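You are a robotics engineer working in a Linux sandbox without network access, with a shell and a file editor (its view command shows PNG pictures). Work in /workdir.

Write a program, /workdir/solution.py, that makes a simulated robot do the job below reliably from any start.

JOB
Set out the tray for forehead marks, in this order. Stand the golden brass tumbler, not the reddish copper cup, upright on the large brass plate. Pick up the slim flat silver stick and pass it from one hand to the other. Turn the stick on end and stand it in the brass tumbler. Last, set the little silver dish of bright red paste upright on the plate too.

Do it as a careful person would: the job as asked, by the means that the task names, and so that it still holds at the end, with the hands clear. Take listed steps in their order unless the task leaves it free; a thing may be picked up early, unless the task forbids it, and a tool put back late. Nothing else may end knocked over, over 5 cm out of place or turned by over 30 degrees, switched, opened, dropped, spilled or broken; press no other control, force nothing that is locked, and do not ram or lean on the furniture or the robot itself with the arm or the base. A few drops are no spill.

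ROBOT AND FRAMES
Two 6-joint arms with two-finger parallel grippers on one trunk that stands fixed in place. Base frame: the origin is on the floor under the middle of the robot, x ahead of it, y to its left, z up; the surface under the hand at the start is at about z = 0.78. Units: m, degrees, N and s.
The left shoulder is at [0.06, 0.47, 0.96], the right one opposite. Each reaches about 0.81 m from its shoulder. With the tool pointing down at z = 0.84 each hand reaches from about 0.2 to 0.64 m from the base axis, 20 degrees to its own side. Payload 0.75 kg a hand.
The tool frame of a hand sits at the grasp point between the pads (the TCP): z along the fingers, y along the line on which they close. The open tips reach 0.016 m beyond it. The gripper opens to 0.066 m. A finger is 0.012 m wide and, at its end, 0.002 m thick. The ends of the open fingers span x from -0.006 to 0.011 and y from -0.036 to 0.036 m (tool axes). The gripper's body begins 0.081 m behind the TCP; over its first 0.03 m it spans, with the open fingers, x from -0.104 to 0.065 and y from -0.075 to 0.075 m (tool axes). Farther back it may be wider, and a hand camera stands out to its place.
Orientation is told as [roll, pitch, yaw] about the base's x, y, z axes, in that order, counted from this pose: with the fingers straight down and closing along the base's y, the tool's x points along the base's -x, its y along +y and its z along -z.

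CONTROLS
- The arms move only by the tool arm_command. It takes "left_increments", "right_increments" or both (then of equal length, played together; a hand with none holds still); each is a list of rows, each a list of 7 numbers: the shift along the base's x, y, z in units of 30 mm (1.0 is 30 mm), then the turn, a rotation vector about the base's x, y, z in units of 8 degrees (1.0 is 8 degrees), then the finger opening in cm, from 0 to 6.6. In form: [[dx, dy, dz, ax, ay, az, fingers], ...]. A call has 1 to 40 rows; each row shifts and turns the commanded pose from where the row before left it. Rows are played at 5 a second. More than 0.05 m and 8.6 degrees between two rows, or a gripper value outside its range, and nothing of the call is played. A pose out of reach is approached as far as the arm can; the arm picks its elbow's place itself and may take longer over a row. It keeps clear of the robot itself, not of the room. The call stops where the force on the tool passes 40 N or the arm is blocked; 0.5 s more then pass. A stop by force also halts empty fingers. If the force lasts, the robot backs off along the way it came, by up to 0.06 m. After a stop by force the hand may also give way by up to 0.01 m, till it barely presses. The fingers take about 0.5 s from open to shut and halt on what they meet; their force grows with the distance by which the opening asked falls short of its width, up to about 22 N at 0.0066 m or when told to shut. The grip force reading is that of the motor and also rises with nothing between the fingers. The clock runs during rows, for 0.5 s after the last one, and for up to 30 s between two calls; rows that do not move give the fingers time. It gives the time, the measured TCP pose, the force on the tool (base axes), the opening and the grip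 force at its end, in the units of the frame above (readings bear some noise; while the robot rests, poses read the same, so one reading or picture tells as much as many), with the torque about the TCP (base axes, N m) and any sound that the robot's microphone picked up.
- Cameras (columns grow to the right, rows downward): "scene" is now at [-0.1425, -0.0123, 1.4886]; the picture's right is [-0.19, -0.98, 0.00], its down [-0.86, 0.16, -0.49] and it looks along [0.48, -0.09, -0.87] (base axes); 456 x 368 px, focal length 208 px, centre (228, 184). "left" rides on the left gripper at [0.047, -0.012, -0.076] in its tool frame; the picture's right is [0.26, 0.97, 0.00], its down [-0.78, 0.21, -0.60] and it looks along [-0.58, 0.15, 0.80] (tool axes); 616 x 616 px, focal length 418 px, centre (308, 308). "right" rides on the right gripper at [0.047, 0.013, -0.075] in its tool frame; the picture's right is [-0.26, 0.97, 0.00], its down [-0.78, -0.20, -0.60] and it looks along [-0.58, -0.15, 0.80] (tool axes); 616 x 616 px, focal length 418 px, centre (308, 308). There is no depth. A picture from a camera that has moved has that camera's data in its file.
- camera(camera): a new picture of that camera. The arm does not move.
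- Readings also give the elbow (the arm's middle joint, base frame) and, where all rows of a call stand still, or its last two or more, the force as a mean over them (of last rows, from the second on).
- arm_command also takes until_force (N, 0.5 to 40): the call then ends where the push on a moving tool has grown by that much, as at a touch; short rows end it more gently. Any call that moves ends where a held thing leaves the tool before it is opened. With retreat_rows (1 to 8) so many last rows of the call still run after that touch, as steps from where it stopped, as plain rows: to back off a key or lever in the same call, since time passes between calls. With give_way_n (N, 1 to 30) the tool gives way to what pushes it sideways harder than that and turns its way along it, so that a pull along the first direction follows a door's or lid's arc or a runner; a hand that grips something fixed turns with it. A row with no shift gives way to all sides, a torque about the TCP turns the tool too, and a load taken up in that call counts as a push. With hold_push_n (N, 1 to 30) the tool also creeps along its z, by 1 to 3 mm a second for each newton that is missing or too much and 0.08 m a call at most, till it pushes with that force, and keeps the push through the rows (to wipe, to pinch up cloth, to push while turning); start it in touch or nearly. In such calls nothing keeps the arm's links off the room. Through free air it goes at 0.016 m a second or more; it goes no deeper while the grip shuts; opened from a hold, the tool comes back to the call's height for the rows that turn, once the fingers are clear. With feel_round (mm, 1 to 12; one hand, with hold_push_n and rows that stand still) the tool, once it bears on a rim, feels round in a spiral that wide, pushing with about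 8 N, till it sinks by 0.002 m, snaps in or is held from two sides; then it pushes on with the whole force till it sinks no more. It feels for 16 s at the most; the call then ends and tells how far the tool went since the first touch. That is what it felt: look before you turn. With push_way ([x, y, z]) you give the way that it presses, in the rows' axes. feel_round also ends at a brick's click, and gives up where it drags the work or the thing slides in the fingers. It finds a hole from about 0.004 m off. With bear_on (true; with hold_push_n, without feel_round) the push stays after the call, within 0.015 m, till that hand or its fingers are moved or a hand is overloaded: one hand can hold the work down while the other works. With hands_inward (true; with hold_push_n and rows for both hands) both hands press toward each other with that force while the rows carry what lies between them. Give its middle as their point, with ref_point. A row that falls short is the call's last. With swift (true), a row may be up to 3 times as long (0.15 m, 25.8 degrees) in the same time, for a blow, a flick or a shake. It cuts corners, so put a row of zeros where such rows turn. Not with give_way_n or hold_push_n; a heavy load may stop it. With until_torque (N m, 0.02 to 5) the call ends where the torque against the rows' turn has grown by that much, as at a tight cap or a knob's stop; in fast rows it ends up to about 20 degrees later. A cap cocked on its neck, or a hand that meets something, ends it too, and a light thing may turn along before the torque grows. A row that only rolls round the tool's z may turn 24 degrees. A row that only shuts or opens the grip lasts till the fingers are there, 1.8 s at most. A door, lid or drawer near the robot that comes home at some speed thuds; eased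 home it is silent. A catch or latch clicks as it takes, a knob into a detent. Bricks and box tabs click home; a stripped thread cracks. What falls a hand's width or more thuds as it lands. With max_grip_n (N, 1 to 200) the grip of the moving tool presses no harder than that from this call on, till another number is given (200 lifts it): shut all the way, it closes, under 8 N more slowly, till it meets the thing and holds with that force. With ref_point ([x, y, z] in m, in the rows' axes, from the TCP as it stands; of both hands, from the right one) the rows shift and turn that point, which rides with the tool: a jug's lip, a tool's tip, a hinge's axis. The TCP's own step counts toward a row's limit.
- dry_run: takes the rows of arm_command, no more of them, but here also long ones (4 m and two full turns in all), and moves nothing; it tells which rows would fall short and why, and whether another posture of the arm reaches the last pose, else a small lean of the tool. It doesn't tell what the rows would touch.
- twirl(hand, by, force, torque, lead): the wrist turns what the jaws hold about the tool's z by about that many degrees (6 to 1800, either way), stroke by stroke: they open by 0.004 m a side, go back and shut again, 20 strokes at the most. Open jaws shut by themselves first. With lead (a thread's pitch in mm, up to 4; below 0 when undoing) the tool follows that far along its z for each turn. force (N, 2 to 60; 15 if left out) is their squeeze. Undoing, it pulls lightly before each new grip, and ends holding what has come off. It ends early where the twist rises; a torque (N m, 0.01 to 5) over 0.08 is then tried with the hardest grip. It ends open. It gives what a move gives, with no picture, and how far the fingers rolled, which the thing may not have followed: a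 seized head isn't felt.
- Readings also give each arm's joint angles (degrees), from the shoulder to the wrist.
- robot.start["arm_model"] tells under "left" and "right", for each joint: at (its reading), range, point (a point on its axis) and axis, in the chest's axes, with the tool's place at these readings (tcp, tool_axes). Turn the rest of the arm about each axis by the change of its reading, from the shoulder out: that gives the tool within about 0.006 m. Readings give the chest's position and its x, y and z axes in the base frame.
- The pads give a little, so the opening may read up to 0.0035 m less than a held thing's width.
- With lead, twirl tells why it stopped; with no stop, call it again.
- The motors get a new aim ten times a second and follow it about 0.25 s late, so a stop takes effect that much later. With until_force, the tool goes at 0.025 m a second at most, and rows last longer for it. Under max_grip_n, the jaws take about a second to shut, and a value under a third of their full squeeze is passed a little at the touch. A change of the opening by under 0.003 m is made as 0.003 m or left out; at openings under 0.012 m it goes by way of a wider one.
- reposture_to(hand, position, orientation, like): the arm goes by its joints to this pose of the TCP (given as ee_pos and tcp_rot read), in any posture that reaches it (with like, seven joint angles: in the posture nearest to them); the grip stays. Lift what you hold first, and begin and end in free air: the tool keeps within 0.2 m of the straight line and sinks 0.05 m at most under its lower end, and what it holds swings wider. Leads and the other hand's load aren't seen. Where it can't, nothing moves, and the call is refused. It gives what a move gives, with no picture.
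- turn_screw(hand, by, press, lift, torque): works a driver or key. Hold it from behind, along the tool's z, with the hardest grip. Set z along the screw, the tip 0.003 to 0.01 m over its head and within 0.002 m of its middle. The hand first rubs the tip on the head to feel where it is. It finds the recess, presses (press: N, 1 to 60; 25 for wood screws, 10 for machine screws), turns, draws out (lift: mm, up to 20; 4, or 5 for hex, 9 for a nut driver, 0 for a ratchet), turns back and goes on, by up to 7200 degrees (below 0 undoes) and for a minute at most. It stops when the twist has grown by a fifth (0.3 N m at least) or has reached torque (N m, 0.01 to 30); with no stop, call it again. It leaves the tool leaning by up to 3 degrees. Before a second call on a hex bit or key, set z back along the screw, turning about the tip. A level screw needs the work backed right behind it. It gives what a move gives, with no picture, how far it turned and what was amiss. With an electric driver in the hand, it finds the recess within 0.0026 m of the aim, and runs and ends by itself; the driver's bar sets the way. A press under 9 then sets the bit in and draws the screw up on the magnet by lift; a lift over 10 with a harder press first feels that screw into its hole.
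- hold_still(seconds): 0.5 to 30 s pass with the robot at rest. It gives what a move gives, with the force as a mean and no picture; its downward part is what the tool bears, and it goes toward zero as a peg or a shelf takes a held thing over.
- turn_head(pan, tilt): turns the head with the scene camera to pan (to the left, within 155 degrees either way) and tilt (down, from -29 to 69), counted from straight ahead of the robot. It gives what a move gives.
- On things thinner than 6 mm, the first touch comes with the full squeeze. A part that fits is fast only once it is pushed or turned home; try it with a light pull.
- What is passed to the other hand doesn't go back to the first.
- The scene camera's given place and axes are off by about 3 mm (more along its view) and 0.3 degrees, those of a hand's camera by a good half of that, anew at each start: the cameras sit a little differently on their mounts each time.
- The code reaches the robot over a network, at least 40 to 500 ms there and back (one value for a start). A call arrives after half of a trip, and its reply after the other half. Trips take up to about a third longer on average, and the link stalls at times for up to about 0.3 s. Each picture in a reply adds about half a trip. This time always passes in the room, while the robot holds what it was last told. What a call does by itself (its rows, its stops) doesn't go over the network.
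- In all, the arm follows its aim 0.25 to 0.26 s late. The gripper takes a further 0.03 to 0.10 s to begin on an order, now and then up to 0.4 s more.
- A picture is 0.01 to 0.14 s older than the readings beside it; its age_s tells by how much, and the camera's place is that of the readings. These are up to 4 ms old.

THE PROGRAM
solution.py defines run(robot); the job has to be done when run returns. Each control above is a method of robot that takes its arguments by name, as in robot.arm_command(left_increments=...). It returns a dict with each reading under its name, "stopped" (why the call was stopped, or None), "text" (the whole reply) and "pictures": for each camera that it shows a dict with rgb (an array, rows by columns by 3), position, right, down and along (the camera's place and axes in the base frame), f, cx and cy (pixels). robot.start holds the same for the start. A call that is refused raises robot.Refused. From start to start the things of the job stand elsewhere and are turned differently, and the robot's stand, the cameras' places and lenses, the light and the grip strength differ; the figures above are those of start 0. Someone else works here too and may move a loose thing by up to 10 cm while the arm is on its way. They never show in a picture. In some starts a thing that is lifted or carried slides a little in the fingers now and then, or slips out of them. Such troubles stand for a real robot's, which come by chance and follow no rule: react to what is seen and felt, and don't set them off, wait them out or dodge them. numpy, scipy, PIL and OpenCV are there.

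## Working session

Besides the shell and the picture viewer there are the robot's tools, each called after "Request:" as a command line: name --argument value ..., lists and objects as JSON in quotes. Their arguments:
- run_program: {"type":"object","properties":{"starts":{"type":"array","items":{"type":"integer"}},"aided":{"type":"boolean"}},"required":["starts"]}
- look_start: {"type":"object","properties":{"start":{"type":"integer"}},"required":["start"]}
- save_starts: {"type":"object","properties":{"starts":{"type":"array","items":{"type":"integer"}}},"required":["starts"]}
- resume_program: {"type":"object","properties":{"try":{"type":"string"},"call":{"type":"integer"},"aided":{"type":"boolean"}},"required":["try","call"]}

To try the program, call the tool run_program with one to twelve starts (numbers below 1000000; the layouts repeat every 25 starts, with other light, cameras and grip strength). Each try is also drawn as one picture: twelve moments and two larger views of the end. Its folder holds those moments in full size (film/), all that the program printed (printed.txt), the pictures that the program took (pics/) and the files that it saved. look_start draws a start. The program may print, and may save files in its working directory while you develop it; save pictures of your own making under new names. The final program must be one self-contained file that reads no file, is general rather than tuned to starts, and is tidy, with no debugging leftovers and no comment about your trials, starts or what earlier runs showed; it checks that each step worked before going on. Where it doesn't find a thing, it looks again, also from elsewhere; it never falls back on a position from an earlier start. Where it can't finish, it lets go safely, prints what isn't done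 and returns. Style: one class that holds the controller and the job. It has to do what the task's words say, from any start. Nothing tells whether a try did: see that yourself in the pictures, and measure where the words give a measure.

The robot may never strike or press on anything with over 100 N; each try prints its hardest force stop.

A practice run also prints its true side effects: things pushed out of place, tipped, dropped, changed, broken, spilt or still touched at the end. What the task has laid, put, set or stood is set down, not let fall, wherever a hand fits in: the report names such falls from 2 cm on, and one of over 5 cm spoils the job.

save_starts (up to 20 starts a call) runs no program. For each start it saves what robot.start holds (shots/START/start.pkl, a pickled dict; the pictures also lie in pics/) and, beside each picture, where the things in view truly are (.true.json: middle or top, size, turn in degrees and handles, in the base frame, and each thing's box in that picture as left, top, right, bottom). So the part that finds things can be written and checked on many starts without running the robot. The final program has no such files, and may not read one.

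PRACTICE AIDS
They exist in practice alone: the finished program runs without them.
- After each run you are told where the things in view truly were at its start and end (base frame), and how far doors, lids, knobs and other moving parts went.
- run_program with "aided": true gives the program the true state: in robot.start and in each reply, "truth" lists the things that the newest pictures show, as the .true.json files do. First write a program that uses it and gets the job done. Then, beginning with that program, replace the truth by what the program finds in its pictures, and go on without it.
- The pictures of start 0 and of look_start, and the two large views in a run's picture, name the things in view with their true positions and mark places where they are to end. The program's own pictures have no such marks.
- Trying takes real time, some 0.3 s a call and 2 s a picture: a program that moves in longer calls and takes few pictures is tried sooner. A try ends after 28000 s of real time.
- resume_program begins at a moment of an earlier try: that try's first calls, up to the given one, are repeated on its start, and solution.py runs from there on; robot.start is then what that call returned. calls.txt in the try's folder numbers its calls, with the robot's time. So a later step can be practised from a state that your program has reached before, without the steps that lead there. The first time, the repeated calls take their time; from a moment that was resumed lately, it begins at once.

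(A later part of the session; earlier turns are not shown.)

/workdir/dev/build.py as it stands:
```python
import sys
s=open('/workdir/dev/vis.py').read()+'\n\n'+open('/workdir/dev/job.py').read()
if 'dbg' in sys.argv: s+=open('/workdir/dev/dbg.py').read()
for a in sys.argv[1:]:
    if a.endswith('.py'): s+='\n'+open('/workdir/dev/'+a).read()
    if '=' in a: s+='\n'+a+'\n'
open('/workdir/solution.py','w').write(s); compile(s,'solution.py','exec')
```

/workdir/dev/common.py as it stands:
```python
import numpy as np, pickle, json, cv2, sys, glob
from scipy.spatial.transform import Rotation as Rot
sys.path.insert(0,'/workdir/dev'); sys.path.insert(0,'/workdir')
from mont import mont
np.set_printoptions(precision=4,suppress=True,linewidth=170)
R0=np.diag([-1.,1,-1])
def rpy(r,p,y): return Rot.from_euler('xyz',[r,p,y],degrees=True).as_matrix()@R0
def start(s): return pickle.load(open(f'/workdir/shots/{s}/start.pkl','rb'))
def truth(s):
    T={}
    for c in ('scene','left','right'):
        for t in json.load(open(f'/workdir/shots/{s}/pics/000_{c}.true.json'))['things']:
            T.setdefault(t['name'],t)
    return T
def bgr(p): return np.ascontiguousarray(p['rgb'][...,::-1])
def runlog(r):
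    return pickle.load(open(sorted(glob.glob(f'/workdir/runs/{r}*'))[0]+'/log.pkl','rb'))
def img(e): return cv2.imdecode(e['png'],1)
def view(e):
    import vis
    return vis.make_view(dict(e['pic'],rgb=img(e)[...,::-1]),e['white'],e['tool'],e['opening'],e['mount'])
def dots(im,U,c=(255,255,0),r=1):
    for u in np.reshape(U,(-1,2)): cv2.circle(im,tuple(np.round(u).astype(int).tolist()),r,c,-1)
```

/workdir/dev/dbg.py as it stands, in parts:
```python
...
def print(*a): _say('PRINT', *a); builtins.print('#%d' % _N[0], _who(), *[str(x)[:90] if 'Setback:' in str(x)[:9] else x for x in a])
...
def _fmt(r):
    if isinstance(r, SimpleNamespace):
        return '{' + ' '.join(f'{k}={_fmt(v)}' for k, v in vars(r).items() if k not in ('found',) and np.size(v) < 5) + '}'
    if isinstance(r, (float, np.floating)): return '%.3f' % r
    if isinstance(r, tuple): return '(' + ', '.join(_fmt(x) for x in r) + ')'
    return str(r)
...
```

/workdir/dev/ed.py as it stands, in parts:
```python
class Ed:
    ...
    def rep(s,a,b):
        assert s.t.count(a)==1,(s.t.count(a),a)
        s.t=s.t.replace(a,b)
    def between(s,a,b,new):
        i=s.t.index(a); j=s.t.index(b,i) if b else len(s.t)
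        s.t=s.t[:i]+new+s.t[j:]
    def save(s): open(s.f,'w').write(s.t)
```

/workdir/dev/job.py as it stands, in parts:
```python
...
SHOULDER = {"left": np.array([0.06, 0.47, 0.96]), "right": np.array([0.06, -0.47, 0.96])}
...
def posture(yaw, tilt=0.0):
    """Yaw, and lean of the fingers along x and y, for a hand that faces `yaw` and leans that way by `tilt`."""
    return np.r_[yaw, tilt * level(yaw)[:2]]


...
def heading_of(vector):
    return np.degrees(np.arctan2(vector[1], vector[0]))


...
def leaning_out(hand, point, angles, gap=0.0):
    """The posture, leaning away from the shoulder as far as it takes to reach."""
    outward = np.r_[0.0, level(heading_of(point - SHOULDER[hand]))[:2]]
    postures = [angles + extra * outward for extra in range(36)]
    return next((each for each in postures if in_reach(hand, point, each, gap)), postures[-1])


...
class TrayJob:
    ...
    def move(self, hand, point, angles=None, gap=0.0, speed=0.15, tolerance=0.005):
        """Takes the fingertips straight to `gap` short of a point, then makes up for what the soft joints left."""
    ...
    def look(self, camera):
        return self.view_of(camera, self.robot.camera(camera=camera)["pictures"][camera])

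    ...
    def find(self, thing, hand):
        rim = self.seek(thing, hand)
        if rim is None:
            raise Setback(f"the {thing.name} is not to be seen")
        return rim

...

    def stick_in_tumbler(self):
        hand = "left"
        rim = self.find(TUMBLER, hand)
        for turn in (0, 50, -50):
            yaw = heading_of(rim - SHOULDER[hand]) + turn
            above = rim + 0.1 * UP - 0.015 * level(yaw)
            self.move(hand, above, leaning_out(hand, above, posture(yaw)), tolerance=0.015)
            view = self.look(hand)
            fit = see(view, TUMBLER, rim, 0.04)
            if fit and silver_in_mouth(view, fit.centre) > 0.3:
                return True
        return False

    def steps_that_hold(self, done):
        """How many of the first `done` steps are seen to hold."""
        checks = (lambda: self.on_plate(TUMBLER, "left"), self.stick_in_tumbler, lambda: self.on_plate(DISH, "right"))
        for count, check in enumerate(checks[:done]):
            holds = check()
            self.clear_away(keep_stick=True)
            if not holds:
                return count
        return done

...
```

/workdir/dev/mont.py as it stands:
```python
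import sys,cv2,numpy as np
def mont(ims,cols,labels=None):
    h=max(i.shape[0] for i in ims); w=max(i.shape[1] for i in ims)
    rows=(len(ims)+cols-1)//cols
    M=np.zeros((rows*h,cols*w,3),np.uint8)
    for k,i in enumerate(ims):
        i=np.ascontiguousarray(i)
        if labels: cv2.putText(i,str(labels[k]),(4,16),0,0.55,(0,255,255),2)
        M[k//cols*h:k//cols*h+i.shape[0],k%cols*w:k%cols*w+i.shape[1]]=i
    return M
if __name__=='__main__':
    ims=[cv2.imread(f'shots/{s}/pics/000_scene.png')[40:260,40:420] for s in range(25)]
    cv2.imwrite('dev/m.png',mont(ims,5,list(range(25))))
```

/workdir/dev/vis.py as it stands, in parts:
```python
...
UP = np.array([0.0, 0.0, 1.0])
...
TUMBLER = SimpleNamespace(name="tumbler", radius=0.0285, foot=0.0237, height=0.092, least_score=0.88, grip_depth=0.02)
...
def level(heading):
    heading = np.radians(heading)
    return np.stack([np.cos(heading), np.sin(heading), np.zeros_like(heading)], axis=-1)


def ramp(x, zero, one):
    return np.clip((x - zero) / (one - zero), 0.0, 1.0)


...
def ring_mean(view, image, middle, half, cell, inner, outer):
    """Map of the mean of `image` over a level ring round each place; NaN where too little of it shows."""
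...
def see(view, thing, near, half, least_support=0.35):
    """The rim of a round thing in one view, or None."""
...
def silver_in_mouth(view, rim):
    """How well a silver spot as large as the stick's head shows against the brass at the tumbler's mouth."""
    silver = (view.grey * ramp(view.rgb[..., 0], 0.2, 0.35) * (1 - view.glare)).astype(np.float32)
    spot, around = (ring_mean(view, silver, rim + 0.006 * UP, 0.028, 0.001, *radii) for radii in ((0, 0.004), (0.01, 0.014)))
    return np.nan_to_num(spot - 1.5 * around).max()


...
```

Request:
run_program --starts '[1,4,7,8,9,10,11,12]' --aided true

```text
start 1: the program ran to its end; ended at 583 s after 226 calls; force stops 0; side effects: tilak stick on the floor; picture: runs/018_start1/film.png
truly, at the start (base frame, m): brass tumbler middle [0.305, 0.34, 0.826], turned 152.0 degrees; brass offering plate middle [0.4, 0.05, 0.792], turned -90.0 degrees; silver tilak stick middle [0.391, -0.229, 0.784], turned -172.0 degrees; kumkum paste dish middle [0.497, -0.153, 0.786], turned -72.0 degrees; white tube rack middle [0.568, 0.475, 0.9], turned -88.0 degrees; shallow white basket middle [0.568, 0.475, 0.953], turned -88.0 degrees; steel water jug middle [0.6, 0.17, 0.843], turned -90.0 degrees; soap paste dish middle [0.56, 0.272, 0.787], turned -90.0 degrees; copper cup middle [0.59, 0.05, 0.818], turned -90.0 degrees; sponge middle [0.6, -0.13, 0.796]; alcove light switch rocker middle [0.74, 0.231, 1.263], turned to 7.0 degrees (shut -7.0, open 7.0)
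truly, at the end (base frame, m): brass tumbler middle [0.369, 0.079, 0.831], turned 151.0 degrees; brass offering plate middle [0.4, 0.05, 0.792], turned -90.0 degrees; kumkum paste dish middle [0.497, -0.153, 0.786], turned -72.0 degrees; white tube rack middle [0.568, 0.475, 0.9], turned -88.0 degrees; shallow white basket middle [0.568, 0.475, 0.953], turned -88.0 degrees; soap paste dish middle [0.56, 0.272, 0.787], turned -90.0 degrees; steel water jug middle [0.6, 0.17, 0.843], turned -90.0 degrees; sponge middle [0.6, -0.13, 0.796]
truly, parts that move: alcove light switch rocker turns from -7 (shut) to 7 (open) degrees: 7 at the start, 7 to 7 on the way, 7 at the end; top right drawer unit drawer slides from 0 (shut) to 470 (open) mm: 0 at the start, 0 to 0 on the way, -0 at the end; second right drawer unit drawer slides from 0 (shut) to 470 (open) mm: 0 at the start, 0 to 0 on the way, 0 at the end; casket lid turns from 0 (shut) to 105 (open) degrees: -0 at the start, -0 to -0 on the way, -0 at the end
#90 attempt<run Setback: sabotage 1 0.28
#116 attempt<run Setback: the stick is not where it was
#143 attempt<run Setback: the stick is not where it was
#170 attempt<run Setback: the stick is not where it was
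#197 attempt<run Setback: the stick is not where it was
#224 attempt<run Setback: the stick is not where it was
#226 run<run Not done: passing the stick and standing it in the tumbler
#226 run<run Not done: setting the dish of red paste on the plate

start 4: the program ran to its end; ended at 353 s after 237 calls; force stops 0; side effects: none; picture: runs/018_start4/film.png
truly, at the start (base frame, m): brass tumbler middle [0.387, 0.193, 0.826], turned 105.0 degrees; brass offering plate middle [0.4, 0.0, 0.792], turned -90.0 degrees; silver tilak stick middle [0.317, -0.25, 0.784], turned -8.0 degrees; kumkum paste dish middle [0.467, -0.192, 0.786], turned 27.0 degrees; steel water jug middle [0.6, 0.12, 0.843], turned -90.0 degrees; soap paste dish middle [0.56, 0.222, 0.787], turned -90.0 degrees; copper cup middle [0.59, 0.0, 0.818], turned -90.0 degrees; white tube rack middle [0.567, 0.425, 0.9], turned -88.0 degrees; sponge middle [0.6, -0.18, 0.796]; shallow white basket middle [0.567, 0.425, 0.953], turned -88.0 degrees
truly, at the end (base frame, m): brass tumbler middle [0.377, 0.035, 0.831], turned 104.0 degrees; brass offering plate middle [0.398, -0.001, 0.792], turned -91.0 degrees; silver tilak stick middle [0.388, 0.023, 0.842], turned 128.0 degrees; kumkum paste dish middle [0.417, -0.039, 0.791], turned 21.0 degrees; white tube rack middle [0.567, 0.425, 0.9], turned -88.0 degrees; shallow white basket middle [0.567, 0.425, 0.953], turned -88.0 degrees; soap paste dish middle [0.56, 0.222, 0.787], turned -90.0 degrees; steel water jug middle [0.6, 0.12, 0.843], turned -90.0 degrees; sponge middle [0.6, -0.18, 0.796]
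truly, parts that move: top right drawer unit drawer slides from 0 (shut) to 470 (open) mm: 0 at the start, 0 to 0 on the way, 0 at the end; casket lid turns from 0 (shut) to 105 (open) degrees: -0 at the start, -0 to -0 on the way, -0 at the end; second right drawer unit drawer slides from 0 (shut) to 470 (open) mm: 0 at the start, 0 to 0 on the way, 0 at the end
#63 attempt<run Setback: sabotage 0 0.80

start 7: the program ran to its end; ended at 278 s after 169 calls; force stops 0; side effects: none; picture: runs/018_start7/film.png
truly, at the start (base frame, m): brass tumbler middle [0.343, 0.147, 0.826], turned -170.0 degrees; brass offering plate middle [0.395, -0.04, 0.792], turned -179.0 degrees; silver tilak stick middle [0.312, -0.239, 0.784], turned 105.0 degrees; kumkum paste dish middle [0.49, -0.287, 0.786], turned 58.0 degrees; steel water jug middle [0.6, 0.07, 0.843], turned -90.0 degrees; soap paste dish middle [0.56, 0.172, 0.787], turned -90.0 degrees; copper cup middle [0.59, -0.05, 0.818], turned -90.0 degrees; white tube rack middle [0.568, 0.375, 0.9], turned -88.0 degrees; sponge middle [0.6, -0.23, 0.796]; shallow white basket middle [0.568, 0.375, 0.953], turned -88.0 degrees
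truly, at the end (base frame, m): brass tumbler middle [0.37, -0.005, 0.831], turned -169.0 degrees; brass offering plate middle [0.397, -0.041, 0.792], turned -179.0 degrees; silver tilak stick middle [0.357, -0.061, 0.789], turned -68.0 degrees; kumkum paste dish middle [0.424, -0.074, 0.791], turned 60.0 degrees; white tube rack middle [0.568, 0.375, 0.9], turned -88.0 degrees; shallow white basket middle [0.568, 0.375, 0.953], turned -88.0 degrees; soap paste dish middle [0.56, 0.172, 0.787], turned -90.0 degrees; sponge middle [0.6, -0.23, 0.796]; steel water jug middle [0.6, 0.07, 0.843], turned -90.0 degrees
truly, parts that move: top right drawer unit drawer slides from 0 (shut) to 470 (open) mm: 0 at the start, 0 to 0 on the way, 0 at the end; second right drawer unit drawer slides from 0 (shut) to 470 (open) mm: 0 at the start, 0 to 0 on the way, 0 at the end; casket lid turns from 0 (shut) to 105 (open) degrees: -0 at the start, -0 to -0 on the way, -0 at the end
#98 attempt<run Setback: sabotage 1 0.36

start 8: the program ran to its end; ended at 393 s after 250 calls; force stops 0; side effects: none; picture: runs/018_start8/film.png
truly, at the start (base frame, m): brass tumbler middle [0.357, 0.193, 0.826], turned 77.0 degrees; brass offering plate middle [0.368, 0.015, 0.792], turned 177.0 degrees; silver tilak stick middle [0.34, -0.192, 0.784], turned -29.0 degrees; kumkum paste dish middle [0.491, -0.204, 0.786], turned 97.0 degrees; steel water jug middle [0.6, 0.12, 0.843], turned -90.0 degrees; soap paste dish middle [0.56, 0.222, 0.787], turned -90.0 degrees; white tube rack middle [0.567, 0.425, 0.9], turned -88.0 degrees
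truly, at the end (base frame, m): brass tumbler middle [0.344, 0.044, 0.831], turned 79.0 degrees; brass offering plate middle [0.368, 0.014, 0.792], turned 177.0 degrees; silver tilak stick middle [0.341, 0.057, 0.842], turned -59.0 degrees; kumkum paste dish middle [0.393, -0.018, 0.791], turned 106.0 degrees; white tube rack middle [0.567, 0.425, 0.9], turned -88.0 degrees; shallow white basket middle [0.567, 0.425, 0.953], turned -88.0 degrees; soap paste dish middle [0.56, 0.222, 0.787], turned -90.0 degrees; steel water jug middle [0.6, 0.12, 0.843], turned -90.0 degrees; sponge middle [0.6, -0.18, 0.796]
truly, parts that move: top right drawer unit drawer slides from 0 (shut) to 470 (open) mm: 0 at the start, 0 to 0 on the way, 0 at the end; second right drawer unit drawer slides from 0 (shut) to 470 (open) mm: 0 at the start, 0 to 0 on the way, 0 at the end; casket lid turns from 0 (shut) to 105 (open) degrees: -0 at the start, -0 to -0 on the way, -0 at the end
#70 attempt<run Setback: sabotage 0 0.78
#83 attempt<run Setback: the stick is not where it was

start 9: the program ran to its end; ended at 707 s after 350 calls; force stops 0; side effects: none; picture: runs/018_start9/film.png
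truly, at the start (base frame, m): brass tumbler middle [0.459, 0.359, 0.826], turned 94.0 degrees; brass offering plate middle [0.45, 0.05, 0.792], turned -90.0 degrees; silver tilak stick middle [0.458, -0.186, 0.784], turned 115.0 degrees; kumkum paste dish middle [0.538, -0.176, 0.786], turned 105.0 degrees; steel water jug middle [0.65, 0.17, 0.843], turned -90.0 degrees; soap paste dish middle [0.61, 0.272, 0.787], turned -90.0 degrees; copper cup middle [0.64, 0.05, 0.818], turned -90.0 degrees
truly, at the end (base frame, m): brass tumbler middle [0.419, 0.072, 0.831], turned 93.0 degrees; brass offering plate middle [0.448, 0.049, 0.792], turned -91.0 degrees; silver tilak stick middle [0.413, 0.08, 0.842], turned -48.0 degrees; kumkum paste dish middle [0.478, 0.026, 0.791], turned 94.0 degrees; white tube rack middle [0.617, 0.475, 0.9], turned -88.0 degrees; shallow white basket middle [0.617, 0.475, 0.953], turned -88.0 degrees; soap paste dish middle [0.61, 0.272, 0.787], turned -90.0 degrees
truly, parts that move: top right drawer unit drawer slides from 0 (shut) to 470 (open) mm: 0 at the start, 0 to 0 on the way, 0 at the end; second right drawer unit drawer slides from 0 (shut) to 470 (open) mm: 0 at the start, 0 to 0 on the way, 0 at the end; casket lid turns from 0 (shut) to 105 (open) degrees: -0 at the start, -0 to -0 on the way, -0 at the end
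#90 attempt<run Setback: sabotage 1 0.11
#122 attempt<run Setback: the fingers do not line up with the stick
#143 attempt<run Setback: the stick is not where it was
#176 attempt<run Setback: the fingers do not line up with the stick

start 10: the program ran to its end; ended at 524 s after 203 calls; force stops 0; side effects: tilak stick on the floor; picture: runs/018_start10/film.png
truly, at the start (base frame, m): brass tumbler middle [0.361, 0.217, 0.826], turned 109.0 degrees; brass offering plate middle [0.345, 0.009, 0.792], turned 167.0 degrees; silver tilak stick middle [0.315, -0.206, 0.784], turned 85.0 degrees; kumkum paste dish middle [0.486, -0.237, 0.786], turned -23.0 degrees; steel water jug middle [0.6, 0.12, 0.843], turned -90.0 degrees; sponge middle [0.6, -0.18, 0.796]; copper cup middle [0.59, 0.0, 0.818], turned -90.0 degrees; soap paste dish middle [0.56, 0.222, 0.787], turned -90.0 degrees; white tube rack middle [0.567, 0.425, 0.9], turned -88.0 degrees
truly, at the end (base frame, m): brass tumbler middle [0.32, 0.042, 0.831], turned 109.0 degrees; brass offering plate middle [0.345, 0.009, 0.792], turned 167.0 degrees; kumkum paste dish middle [0.486, -0.237, 0.786], turned -23.0 degrees; white tube rack middle [0.567, 0.425, 0.9], turned -88.0 degrees; shallow white basket middle [0.567, 0.425, 0.953], turned -88.0 degrees; soap paste dish middle [0.56, 0.222, 0.787], turned -90.0 degrees; sponge middle [0.6, -0.18, 0.796]; steel water jug middle [0.6, 0.12, 0.843], turned -90.0 degrees
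truly, parts that move: top right drawer unit drawer slides from 0 (shut) to 470 (open) mm: 0 at the start, 0 to 0 on the way, 0 at the end
#49 attempt<run Setback: the stick is not where it was
#106 attempt<run Setback: sabotage 1 0.14
#130 attempt<run Setback: the stick is not to be seen
#154 attempt<run Setback: the stick is not to be seen
#178 attempt<run Setback: the stick is not to be seen
#202 attempt<run Setback: the stick is not to be seen
#203 run<run Not done: passing the stick and standing it in the tumbler
#203 run<run Not done: setting the dish of red paste on the plate

start 11: the program ran to its end; ended at 396 s after 262 calls; force stops 0; side effects: none; picture: runs/018_start11/film.png
truly, at the start (base frame, m): brass tumbler middle [0.291, 0.128, 0.826], turned 122.0 degrees; brass offering plate middle [0.4, -0.05, 0.792], turned -90.0 degrees; silver tilak stick middle [0.369, -0.289, 0.784], turned 100.0 degrees; kumkum paste dish middle [0.478, -0.32, 0.786], turned -110.0 degrees; sponge middle [0.6, -0.23, 0.796]; copper cup middle [0.59, -0.05, 0.818], turned -90.0 degrees; steel water jug middle [0.6, 0.07, 0.843], turned -90.0 degrees; soap paste dish middle [0.56, 0.172, 0.787], turned -90.0 degrees; white tube rack middle [0.568, 0.375, 0.9], turned -88.0 degrees; shallow white basket middle [0.568, 0.375, 0.953], turned -88.0 degrees
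truly, at the end (base frame, m): brass tumbler middle [0.382, -0.02, 0.831], turned 123.0 degrees; brass offering plate middle [0.4, -0.051, 0.792], turned -90.0 degrees; silver tilak stick middle [0.367, -0.017, 0.842], turned -61.0 degrees; kumkum paste dish middle [0.417, -0.083, 0.791], turned -111.0 degrees; white tube rack middle [0.568, 0.375, 0.9], turned -88.0 degrees; shallow white basket middle [0.568, 0.375, 0.953], turned -88.0 degrees; soap paste dish middle [0.56, 0.172, 0.787], turned -90.0 degrees; sponge middle [0.6, -0.23, 0.796]; steel water jug middle [0.6, 0.07, 0.843], turned -90.0 degrees
truly, parts that move: top right drawer unit drawer slides from 0 (shut) to 470 (open) mm: 0 at the start, 0 to 0 on the way, 0 at the end; second right drawer unit drawer slides from 0 (shut) to 470 (open) mm: 0 at the start, 0 to 0 on the way, 0 at the end; casket lid turns from 0 (shut) to 105 (open) degrees: -0 at the start, -0 to -0 on the way, -0 at the end
#78 attempt<run Setback: sabotage 0 0.97

start 12: the program ran to its end; ended at 329 s after 248 calls; force stops 0; side effects: none; picture: runs/018_start12/film.png
truly, at the start (base frame, m): brass tumbler middle [0.423, 0.182, 0.826], turned -133.0 degrees; brass offering plate middle [0.4, 0.0, 0.792], turned -90.0 degrees; silver tilak stick middle [0.309, -0.227, 0.784], turned -78.0 degrees; kumkum paste dish middle [0.433, -0.195, 0.786], turned 169.0 degrees; steel water jug middle [0.6, 0.12, 0.843], turned -90.0 degrees; copper cup middle [0.59, 0.0, 0.818], turned -90.0 degrees; sponge middle [0.6, -0.18, 0.796]; soap paste dish middle [0.56, 0.222, 0.787], turned -90.0 degrees
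truly, at the end (base frame, m): brass tumbler middle [0.381, 0.03, 0.831], turned -132.0 degrees; brass offering plate middle [0.4, 0.0, 0.792], turned -90.0 degrees; silver tilak stick middle [0.376, 0.031, 0.84], turned -46.0 degrees; kumkum paste dish middle [0.417, -0.03, 0.791], turned 164.0 degrees; white tube rack middle [0.568, 0.425, 0.9], turned -88.0 degrees; shallow white basket middle [0.568, 0.425, 0.953], turned -88.0 degrees; soap paste dish middle [0.56, 0.222, 0.787], turned -90.0 degrees; steel water jug middle [0.6, 0.12, 0.843], turned -90.0 degrees; sponge middle [0.6, -0.18, 0.796]
truly, parts that move: top right drawer unit drawer slides from 0 (shut) to 470 (open) mm: 0 at the start, 0 to 0 on the way, 0 at the end; casket lid turns from 0 (shut) to 105 (open) degrees: -0 at the start, -0 to -0 on the way, -0 at the end; second right drawer unit drawer slides from 0 (shut) to 470 (open) mm: 0 at the start, 0 to 0 on the way, 0 at the end
#76 attempt<run Setback: sabotage 0 0.92
```

```bash
cd /workdir/dev; grep -E -A3 "PIC .*stick_in" ../runs/018_start7/dbg.txt | cut -c1-200 | grep -v "^#" | head -40; cat crop.py idx.py sm.py
```

```text
  PIC 25 left stick_in_tumbler<place_stick
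      spot_round tumbler ([0.3688 0.0049 0.8713], 1.499)
      fit_round tumbler {centre=[0.3675 0.0068 0.8814] support=0.958}
      silver_in_mouth  0.616
--
  PIC 29 left stick_in_tumbler<steps_that_hold
      spot_round tumbler ([0.369  0.005  0.8713], 1.500)
      fit_round tumbler {centre=[0.3673 0.0068 0.8815] support=0.958}
      silver_in_mouth  0.563
--
  PIC 40 left stick_in_tumbler<steps_that_hold
      spot_round tumbler ([0.3697 0.0048 0.8715], 1.487)
      fit_round tumbler {centre=[0.3682 0.0062 0.8816] support=0.875}
      silver_in_mouth  0.616
# crop.py x0 y0 size out cols run:idx,...
from common import *
x0,y0,n,size,cols=map(int,sys.argv[1:6]); ims=[];lab=[]
for a in sys.argv[6:]:
    r,ix=a.split(':'); L=runlog(r)
    for i in ix.split(','):
        ims.append(cv2.resize(img(L[int(i)])[y0:y0+n,x0:x0+n],(size,size),interpolation=cv2.INTER_AREA if n>size else cv2.INTER_CUBIC)); lab.append(r.split('start')[-1]+':'+i)
cv2.imwrite('/workdir/dev/m.png',mont(ims,cols,lab))
# idx.py run who which : index args for pictures taken by `who` (which: -1 last, 0 first, a all)
import sys,glob,re
out=[]
for d in sorted(glob.glob('/workdir/runs/'+sys.argv[1]+'*'),key=lambda s:int(s.split('start')[-1])):
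    ix=re.findall(r'PIC (\d+) \w+ '+sys.argv[2],open(d+'/dbg.txt').read())
    if ix: out.append(d.split('/')[-1]+':'+(','.join(ix) if sys.argv[3]=='a' else ix[int(sys.argv[3])]))
print(*out)
from common import *
import vis
for d in sorted(glob.glob('/workdir/runs/'+sys.argv[1]+'*'),key=lambda s:int(s.split('start')[-1])):
    L=pickle.load(open(d+'/log.pkl','rb')); out=[]
    for who in ('stand_stick','set_on_plate<place_tumbler'):
        e=[e for e in L if e['who'].startswith(who)][-1]; v=view(e)
        g=v.tcp+v.tool[:,2]*.07; g[2]=.877
        g,sc=vis.spot_round(v,vis.TUMBLER,g,.04); f=vis.fit_round(v,vis.TUMBLER,g,.01,.05)
        out+=['sc%.2f sup%.2f silver %.2f |'%(sc,f.support,vis.silver_in_mouth(v,f.centre))]
    print(d.split('start')[-1],*out)
```

```bash
cd /workdir/dev; python3 crop.py 130 0 380 260 5 018_start7:25,29 $(python3 idx.py 017 stick_in 0)
```

```text
(no output)
```

View /workdir/dev/m.png

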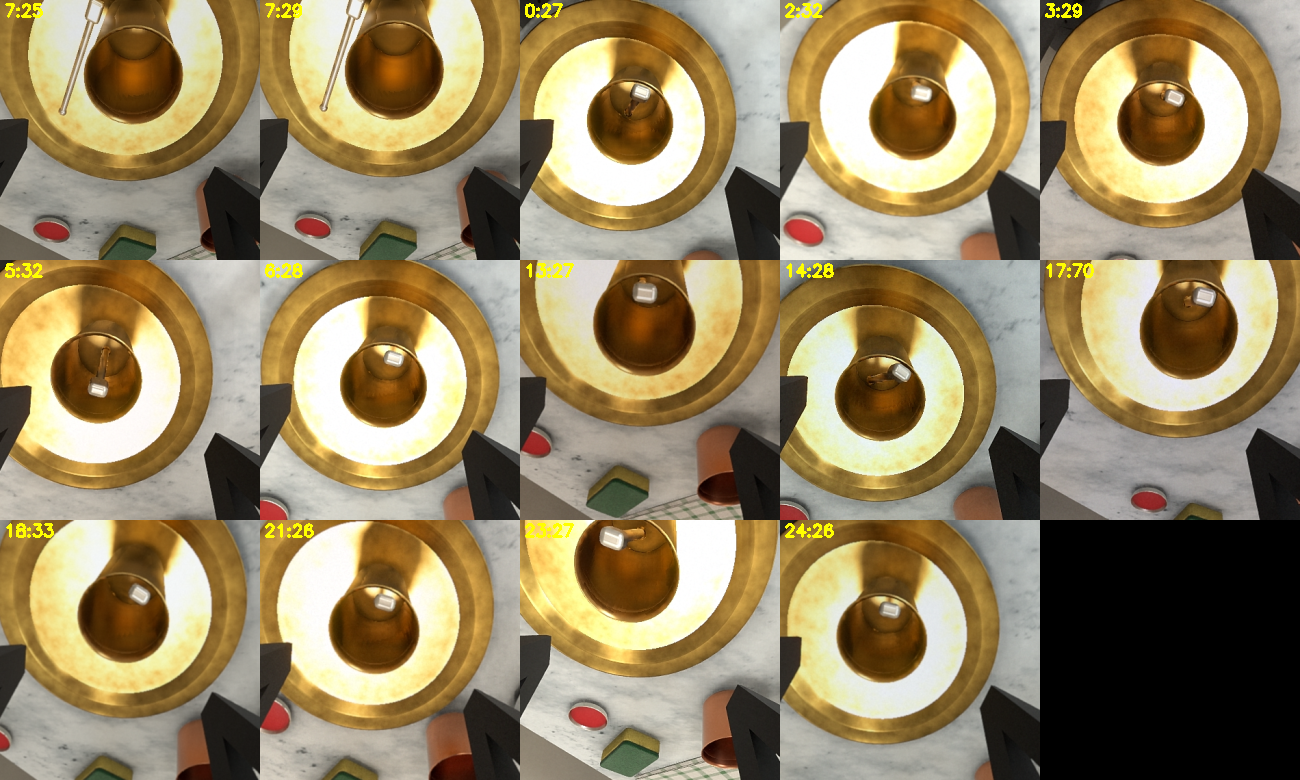

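```bash
cd /workdir/dev; python3 - <<'E'
from ed import Ed
e=Ed('vis.py')
e.between("def silver_in_mouth", "def lying_outline", '''def silver_in_mouth(view, rim):
    """How well a silver spot as large as the stick's head shows against the brass in the tumbler's mouth."""
    silver = (view.grey * ramp(view.rgb[..., 0], 0.2, 0.35) * (1 - view.glare)).astype(np.float32)
    spot, around = (ring_mean(view, silver, rim, 0.028, 0.001, *radii) for radii in ((0, 0.004), (0.01, 0.014)))
    offsets = np.arange(len(spot)) * 0.001 - 0.028
    return np.nan_to_num(spot - 1.5 * around)[np.hypot(*np.meshgrid(offsets, offsets)) < 0.0245].max()


''')
e.save()
E
cat ed.py; grep -n -A8 "def silver_in" vis.py
cat > sm2.py <<'E'
from common import *
import vis
P=[];N=[]
for d in sorted(sum((glob.glob('/workdir/runs/'+r+'*') for r in sys.argv[1:]),[])):
    L=pickle.load(open(d+'/log.pkl','rb'))
    for i,e in enumerate(L):
        for n,a,r in e.get('fits',[]):
            if n=='silver_in_mouth':
                s=vis.silver_in_mouth(view(e),a[0]); P.append((round(float(s),2),round(float(r),2),d.split('/')[-1],i))
P.sort(); print(len(P)); print(*P[:22],sep='\n')
E
python3 sm2.py 008 009 017 018
```

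```text
class Ed:
    def __init__(s,f): s.f=f; s.t=open(f).read()
    def rep(s,a,b):
        assert s.t.count(a)==1,(s.t.count(a),a)
        s.t=s.t.replace(a,b)
    def between(s,a,b,new):
        i=s.t.index(a); j=s.t.index(b,i) if b else len(s.t)
        s.t=s.t[:i]+new+s.t[j:]
    def save(s): open(s.f,'w').write(s.t)
330:def silver_in_mouth(view, rim):
331-    """How well a silver spot as large as the stick's head shows against the brass in the tumbler's mouth."""
332-    silver = (view.grey * ramp(view.rgb[..., 0], 0.2, 0.35) * (1 - view.glare)).astype(np.float32)
333-    spot, around = (ring_mean(view, silver, rim, 0.028, 0.001, *radii) for radii in ((0, 0.004), (0.01, 0.014)))
334-    offsets = np.arange(len(spot)) * 0.001 - 0.028
335-    return np.nan_to_num(spot - 1.5 * around)[np.hypot(*np.meshgrid(offsets, offsets)) < 0.0245].max()
336-
337-
338-def lying_outline(view, poses, grow):
96
(0.0, 0.04, '018_start1', 83)
(0.0, 0.05, '018_start1', 41)
(0.0, 0.06, '018_start10', 45)
(0.0, 0.07, '018_start10', 32)
(0.0, 0.07, '018_start10', 71)
(0.0, 0.07, '018_start9', 26)
(0.0, 0.08, '018_start9', 41)
(0.0, 0.08, '018_start9', 51)
(0.0, 0.08, '018_start9', 66)
(0.0, 0.21, '018_start10', 58)
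(0.0, 0.56, '018_start7', 29)
(0.0, 0.62, '018_start7', 25)
(0.0, 0.66, '018_start4', 44)
(0.01, 0.03, '018_start1', 55)
(0.01, 0.04, '018_start1', 69)
(0.01, 0.04, '018_start10', 46)
(0.01, 0.04, '018_start10', 59)
(0.01, 0.04, '018_start9', 27)
(0.01, 0.04, '018_start9', 42)
(0.01, 0.04, '018_start9', 52)
(0.01, 0.04, '018_start9', 67)
(0.01, 0.05, '018_start1', 27)
```

```bash
cd /workdir/dev; sed -i 's/print(\*P\[:22\],sep=.\\n.)/print(*[p for p in P if (p[1]>.3 and p[0]<.55) or (p[1]<.3 and p[0]>.03)],sep="\\n")/' sm2.py; python3 sm2.py 008 009 017 018;  python3 crop.py 130 0 380 260 5 018_start4:44
```

```text
96
(0.0, 0.56, '018_start7', 29)
(0.0, 0.62, '018_start7', 25)
(0.0, 0.66, '018_start4', 44)
(0.01, 0.51, '018_start4', 33)
(0.04, 0.08, '018_start9', 50)
(0.04, 0.09, '018_start9', 25)
(0.04, 0.09, '018_start9', 65)
(0.05, 0.11, '018_start9', 40)
(0.08, 0.62, '018_start7', 40)
(0.09, 0.24, '018_start10', 70)
(0.41, 0.39, '009_start13', 33)
(0.48, 0.47, '017_start2', 32)
(0.48, 0.48, '009_start23', 32)
(0.5, 0.49, '017_start0', 27)
(0.5, 0.5, '017_start0', 48)
(0.52, 0.52, '009_start22', 32)
(0.52, 0.53, '009_start16', 34)
(0.52, 0.54, '009_start20', 51)
```

View /workdir/dev/m.png

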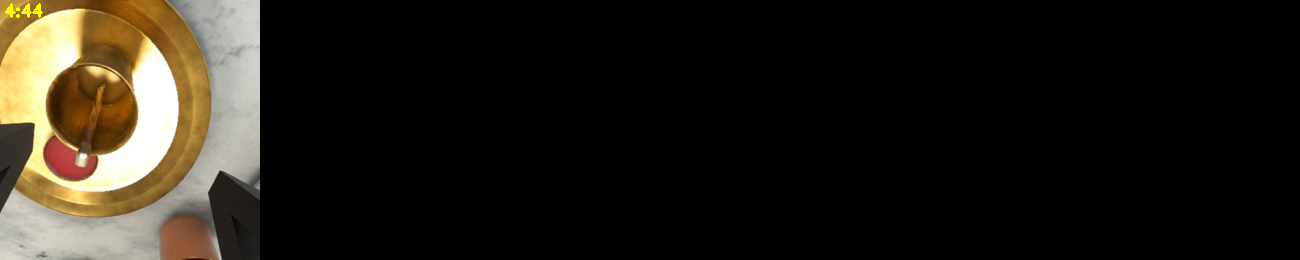

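```bash
cd /workdir/dev; cat > sm3.py <<'E'
from common import *
import vis
from multiprocessing import Pool
C=[(h,R) for h in (.006,.009,.012) for R in (.027,.029,.031,.033)]
def f(v,rim,h,R):
    silver = (v.grey * vis.ramp(v.rgb[..., 0], 0.2, 0.35) * (1 - v.glare)).astype(np.float32)
    spot, around = (vis.ring_mean(v, silver, rim+h*vis.UP, 0.035, 0.001, *radii) for radii in ((0, 0.004), (0.01, 0.014)))
    o=np.arange(len(spot))*.001-.035
    return np.nan_to_num(spot - 1.5 * around)[np.hypot(*np.meshgrid(o,o))<R].max()
def one(d):
    L=pickle.load(open(d+'/log.pkl','rb')); out=[]
    for i,e in enumerate(L):
        for n,a,r in e.get('fits',[]):
            if n=='silver_in_mouth':
                v=view(e); out.append((r>.3 and '018_start7' not in d,d.split('/')[-1],i,[f(v,a[0],*c) for c in C]))
    return out
R=sum(Pool(4).map(one,sum((glob.glob('/workdir/runs/'+r+'*') for r in sys.argv[1:]),[])),[])
for k,c in enumerate(C):
    print(c,'pos',np.round(sorted(r[3][k] for r in R if r[0])[:4],2),'neg',np.round(sorted(r[3][k] for r in R if not r[0])[-4:],2))
E
python3 sm3.py 008 009 017 018
```

```text
(0.006, 0.027) pos [0.36 0.37 0.4  0.47] neg [0.11 0.3  0.41 0.54]
(0.006, 0.029) pos [0.39 0.47 0.48 0.49] neg [0.12 0.46 0.5  0.59]
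(0.006, 0.031) pos [0.39 0.47 0.48 0.49] neg [0.27 0.5  0.59 0.6 ]
(0.006, 0.033) pos [0.47 0.48 0.49 0.5 ] neg [0.52 0.56 0.62 0.63]
(0.009, 0.027) pos [0.38 0.47 0.48 0.48] neg [0.1  0.37 0.49 0.59]
(0.009, 0.029) pos [0.38 0.47 0.48 0.5 ] neg [0.15 0.5  0.57 0.59]
(0.009, 0.031) pos [0.39 0.47 0.48 0.5 ] neg [0.29 0.52 0.6  0.62]
(0.009, 0.033) pos [0.47 0.48 0.48 0.5 ] neg [0.49 0.56 0.6  0.62]
(0.012, 0.027) pos [0.37 0.47 0.49 0.49] neg [0.1  0.5  0.53 0.59]
(0.012, 0.029) pos [0.39 0.47 0.49 0.49] neg [0.22 0.5  0.59 0.61]
(0.012, 0.031) pos [0.39 0.47 0.49 0.49] neg [0.28 0.54 0.6  0.62]
(0.012, 0.033) pos [0.45 0.47 0.49 0.49] neg [0.45 0.54 0.6  0.62]
```

```bash
cd /workdir/dev; python3 - <<'E'
from ed import Ed
e=Ed('vis.py')
e.between("def silver_in_mouth", "def lying_outline", '''def silver_in_mouth(view, rim):
    """Map of how well a silver spot as large as the stick's head shows against the brass at the tumbler's mouth."""
    silver = (view.grey * ramp(view.rgb[..., 0], 0.2, 0.35) * (1 - view.glare)).astype(np.float32)
    spot, around = (ring_mean(view, silver, rim + 0.008 * UP, 0.032, 0.001, *radii) for radii in ((0, 0.004), (0.01, 0.014)))
    return cv2.dilate(np.nan_to_num(spot - 1.5 * around), np.ones((5, 5)))


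''')
e.save()
e=Ed('job.py')
e.between("    def stick_in_tumbler", "    def steps_that_hold", '''    def stick_in_tumbler(self):
        """Whether views from two sides show the stick's head at the same place in the tumbler's mouth."""
        hand = "left"
        rim, maps = self.find(TUMBLER, hand), []
        for turn in (-20, 30, -70, 75):
            yaw = heading_of(rim - SHOULDER[hand]) + turn
            above = rim + 0.1 * UP - 0.015 * level(yaw)
            self.move(hand, above, leaning_out(hand, above, posture(yaw)), tolerance=0.015)
            view = self.look(hand)
            fit = see(view, TUMBLER, rim, 0.04)
            if fit:
                maps.append(silver_in_mouth(view, fit.centre))
            if len(maps) > 1 and np.sort(maps, axis=0)[-2].max() > 0.3:
                return True
        return False

''')
e.save()
e=Ed('dbg.py')
e.rep("    if isinstance(r, tuple)", "    if isinstance(r, np.ndarray) and r.size > 9: return 'max %.2f at %s' % (r.max(), np.unravel_index(r.argmax(), r.shape))\n    if isinstance(r, tuple)")
e.save()
E
grep -E "PRINT|spot_stick|PIC.*(pick|find_st|look_ar)" ../runs/018_start9/dbg.txt | cut -c1-150 | sed -n '9,200p' | paste - - | cut -c1-200 | sed 's/  */ /g' | head -50; python3 - <<'E'
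from common import *
L=runlog('018_start9')
for k in (29,31,45,56,70):
    print(k,[(np.round(t['centre'],3),t.get('turn'),t.get('tilt')) for t in L[k]['truth'] if 'stick' in t['name']])
E
```

```text
PRINT Setback: sabotage 1 0.11	 PIC 28 right look_around<find_stick
 spot_stick {score=0.464 head=[ 0.3179 -0.1532 0.784 ] heading=272}	 PIC 29 right pick_stick<place_stick
 spot_stick {score=0.318 head=[ 0.3177 -0.0642 0.784 ] heading=92}	 PIC 30 right pick_stick<place_stick
 spot_stick {score=0.318 head=[ 0.3199 -0.1532 0.784 ] heading=-88}	 PIC 31 right pick_stick<place_stick
 spot_stick {score=0.348 head=[ 0.3179 -0.0692 0.784 ] heading=-268}	 PIC 32 right pick_stick<place_stick
 spot_stick {score=0.303 head=[ 0.3195 -0.1532 0.784 ] heading=-91}	 PIC 33 right pick_stick<place_stick
 spot_stick {score=0.345 head=[ 0.3185 -0.0692 0.784 ] heading=-268}	 PIC 34 right pick_stick<place_stick
 spot_stick {score=0.326 head=[ 0.3224 -0.1521 0.784 ] heading=-448}	 PIC 35 right pick_stick<place_stick
 spot_stick {score=0.322 head=[ 0.3183 -0.0642 0.784 ] heading=-628}	PRINT Setback: the fingers do not line up with the stick
 PIC 43 right look_around<find_stick	 spot_stick {score=0.441 head=[ 0.3179 -0.1532 0.784 ] heading=272}
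 PIC 44 right pick_stick<place_stick	 spot_stick {score=0.356 head=[ 0.3197 -0.1613 0.784 ] heading=269}
 PIC 45 right pick_stick<place_stick	 spot_stick {score=0.236 head=[ 0.3228 -0.1487 0.784 ] heading=272}
PRINT Setback: the stick is not where it was	 PIC 53 right look_around<find_stick
 spot_stick {score=0.459 head=[ 0.3178 -0.1522 0.784 ] heading=272}	 PIC 54 right pick_stick<place_stick
 spot_stick {score=0.338 head=[ 0.3179 -0.0692 0.784 ] heading=92}	 PIC 55 right pick_stick<place_stick
 spot_stick {score=0.319 head=[ 0.3218 -0.1521 0.784 ] heading=-88}	 PIC 56 right pick_stick<place_stick
 spot_stick {score=0.324 head=[ 0.319 -0.0712 0.784 ] heading=-268}	 PIC 57 right pick_stick<place_stick
 spot_stick {score=0.354 head=[ 0.3208 -0.1521 0.784 ] heading=-448}	 PIC 58 right pick_stick<place_stick
 spot_stick {score=0.354 head=[ 0.3179 -0.0682 0.784 ] heading=-628}	 PIC 59 right pick_stick<place_stick
 spot_stick {score=0.343 head=[ 0.3208 -0.1521 0.784 ] heading=-808}	 PIC 60 right pick_stick<place_stick
 spot_stick {score=0.314 head=[ 0.3176 -0.0612 0.784 ] heading=-988}	PRINT Setback: the fingers do not line up with the stick
 PIC 68 right look_around<find_stick	 spot_stick {score=0.428 head=[ 0.3178 -0.1512 0.784 ] heading=272}
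 PIC 69 right pick_stick<place_stick	 spot_stick {score=0.340 head=[ 0.3196 -0.1613 0.784 ] heading=269}
 PIC 70 right pick_stick<place_stick	 spot_stick {score=0.308 head=[ 0.3213 -0.1508 0.784 ] heading=269}
 PIC 71 right pick_stick<place_stick	 spot_stick {score=0.308 head=[ 0.3223 -0.1508 0.784 ] heading=269}
29 [(array([ 0.322, -0.11 ,  0.785]), None, 90)]
31 [(array([ 0.322, -0.11 ,  0.785]), None, 90)]
45 [(array([ 0.322, -0.11 ,  0.785]), None, 90)]
56 [(array([ 0.322, -0.11 ,  0.785]), None, 90)]
70 [(array([ 0.322, -0.11 ,  0.785]), None, 90)]
```

```bash
cd /workdir/dev; python3 crop.py 100 0 420 320 4 018_start9:28,29,30,45,70,71 017_start2:$(grep -oP "PIC \K\d+(?= right pick)" ../runs/017_start2/dbg.txt | head -2 | paste -sd,); for r in 017 018; do for d in ../runs/${r}_*; do echo $(basename $d) $(grep -oP "spot_stick.*score=\K[0-9.]+" $d/dbg.txt | head -12); done; done
```

```text
017_start0 0.564 0.588 0.554 0.542
017_start13 0.319 0.600 0.471 0.474 0.458
017_start14 0.268 0.261 0.464 0.520 0.545 0.417
017_start17 0.466 0.404 0.470 0.445
017_start18 0.431 0.392 0.014 0.380 0.497 0.524 0.510 0.445
017_start2 0.543 0.504 0.093 0.494 0.496 0.494 0.438
017_start21 0.463 0.493 0.323 0.359
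017_start23 0.452 0.457 0.413 0.363
017_start24 0.539 0.565 0.451 0.499
017_start3 0.263 0.223 0.545 0.573 0.446 0.454
017_start5 0.529 0.481 0.463 0.437
017_start6 0.260 0.231 0.528 0.358 0.407 0.489
018_start1 0.499 0.562 0.499 0.534 0.248 0.232 0.241 0.359 0.326 0.172 0.242 0.267
018_start10 0.492 0.457 0.013 0.472 0.492 0.454 0.436 0.250 0.229 0.272 0.155 0.308
018_start11 0.337 0.573 0.536 0.462 0.405 0.525 0.482 0.440 0.435
018_start12 0.456 0.392 0.340 0.341 0.528 0.523 0.526 0.499
018_start4 0.585 0.568 0.536 0.464 0.453 0.324 0.300 0.339
018_start7 0.471 0.493 0.447 0.415
018_start8 0.546 0.515 0.494 0.495 0.581 0.496 0.033 0.537 0.483 0.474 0.483
018_start9 0.514 0.504 0.464 0.453 0.464 0.318 0.318 0.348 0.303 0.345 0.326 0.322
```

View /workdir/dev/m.png

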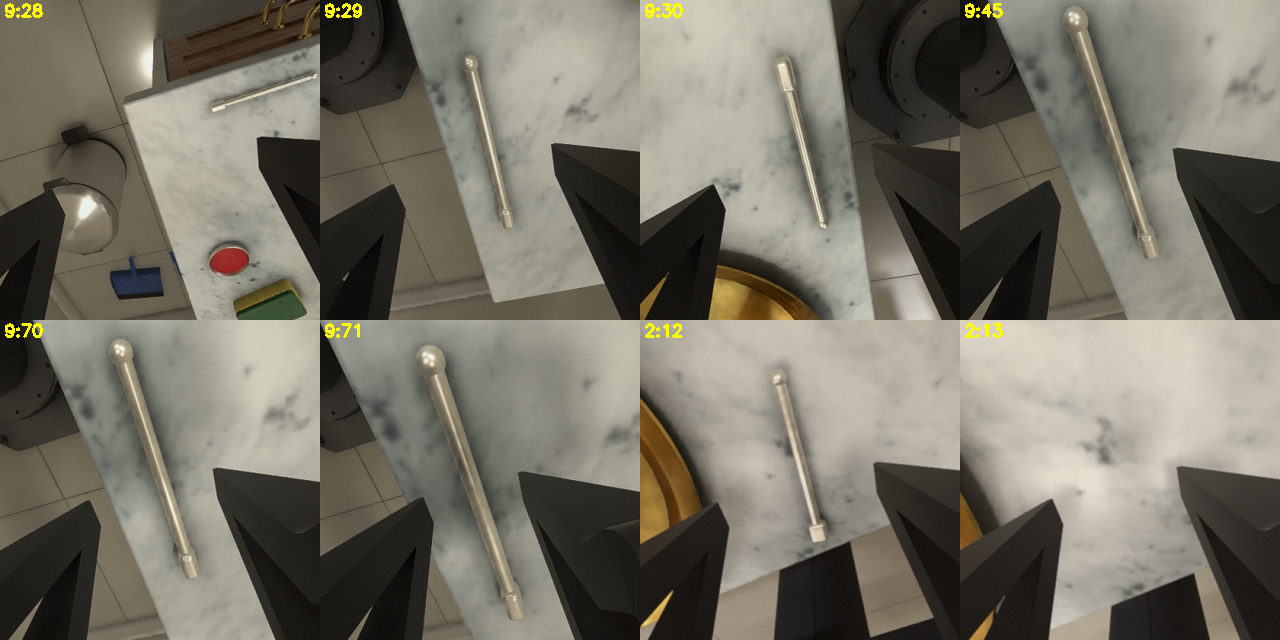

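```bash
cd /workdir/dev; python3 build.py dbg sab2.py SEED=0 "KINDS=[2]"
```

```text
(no output)
```

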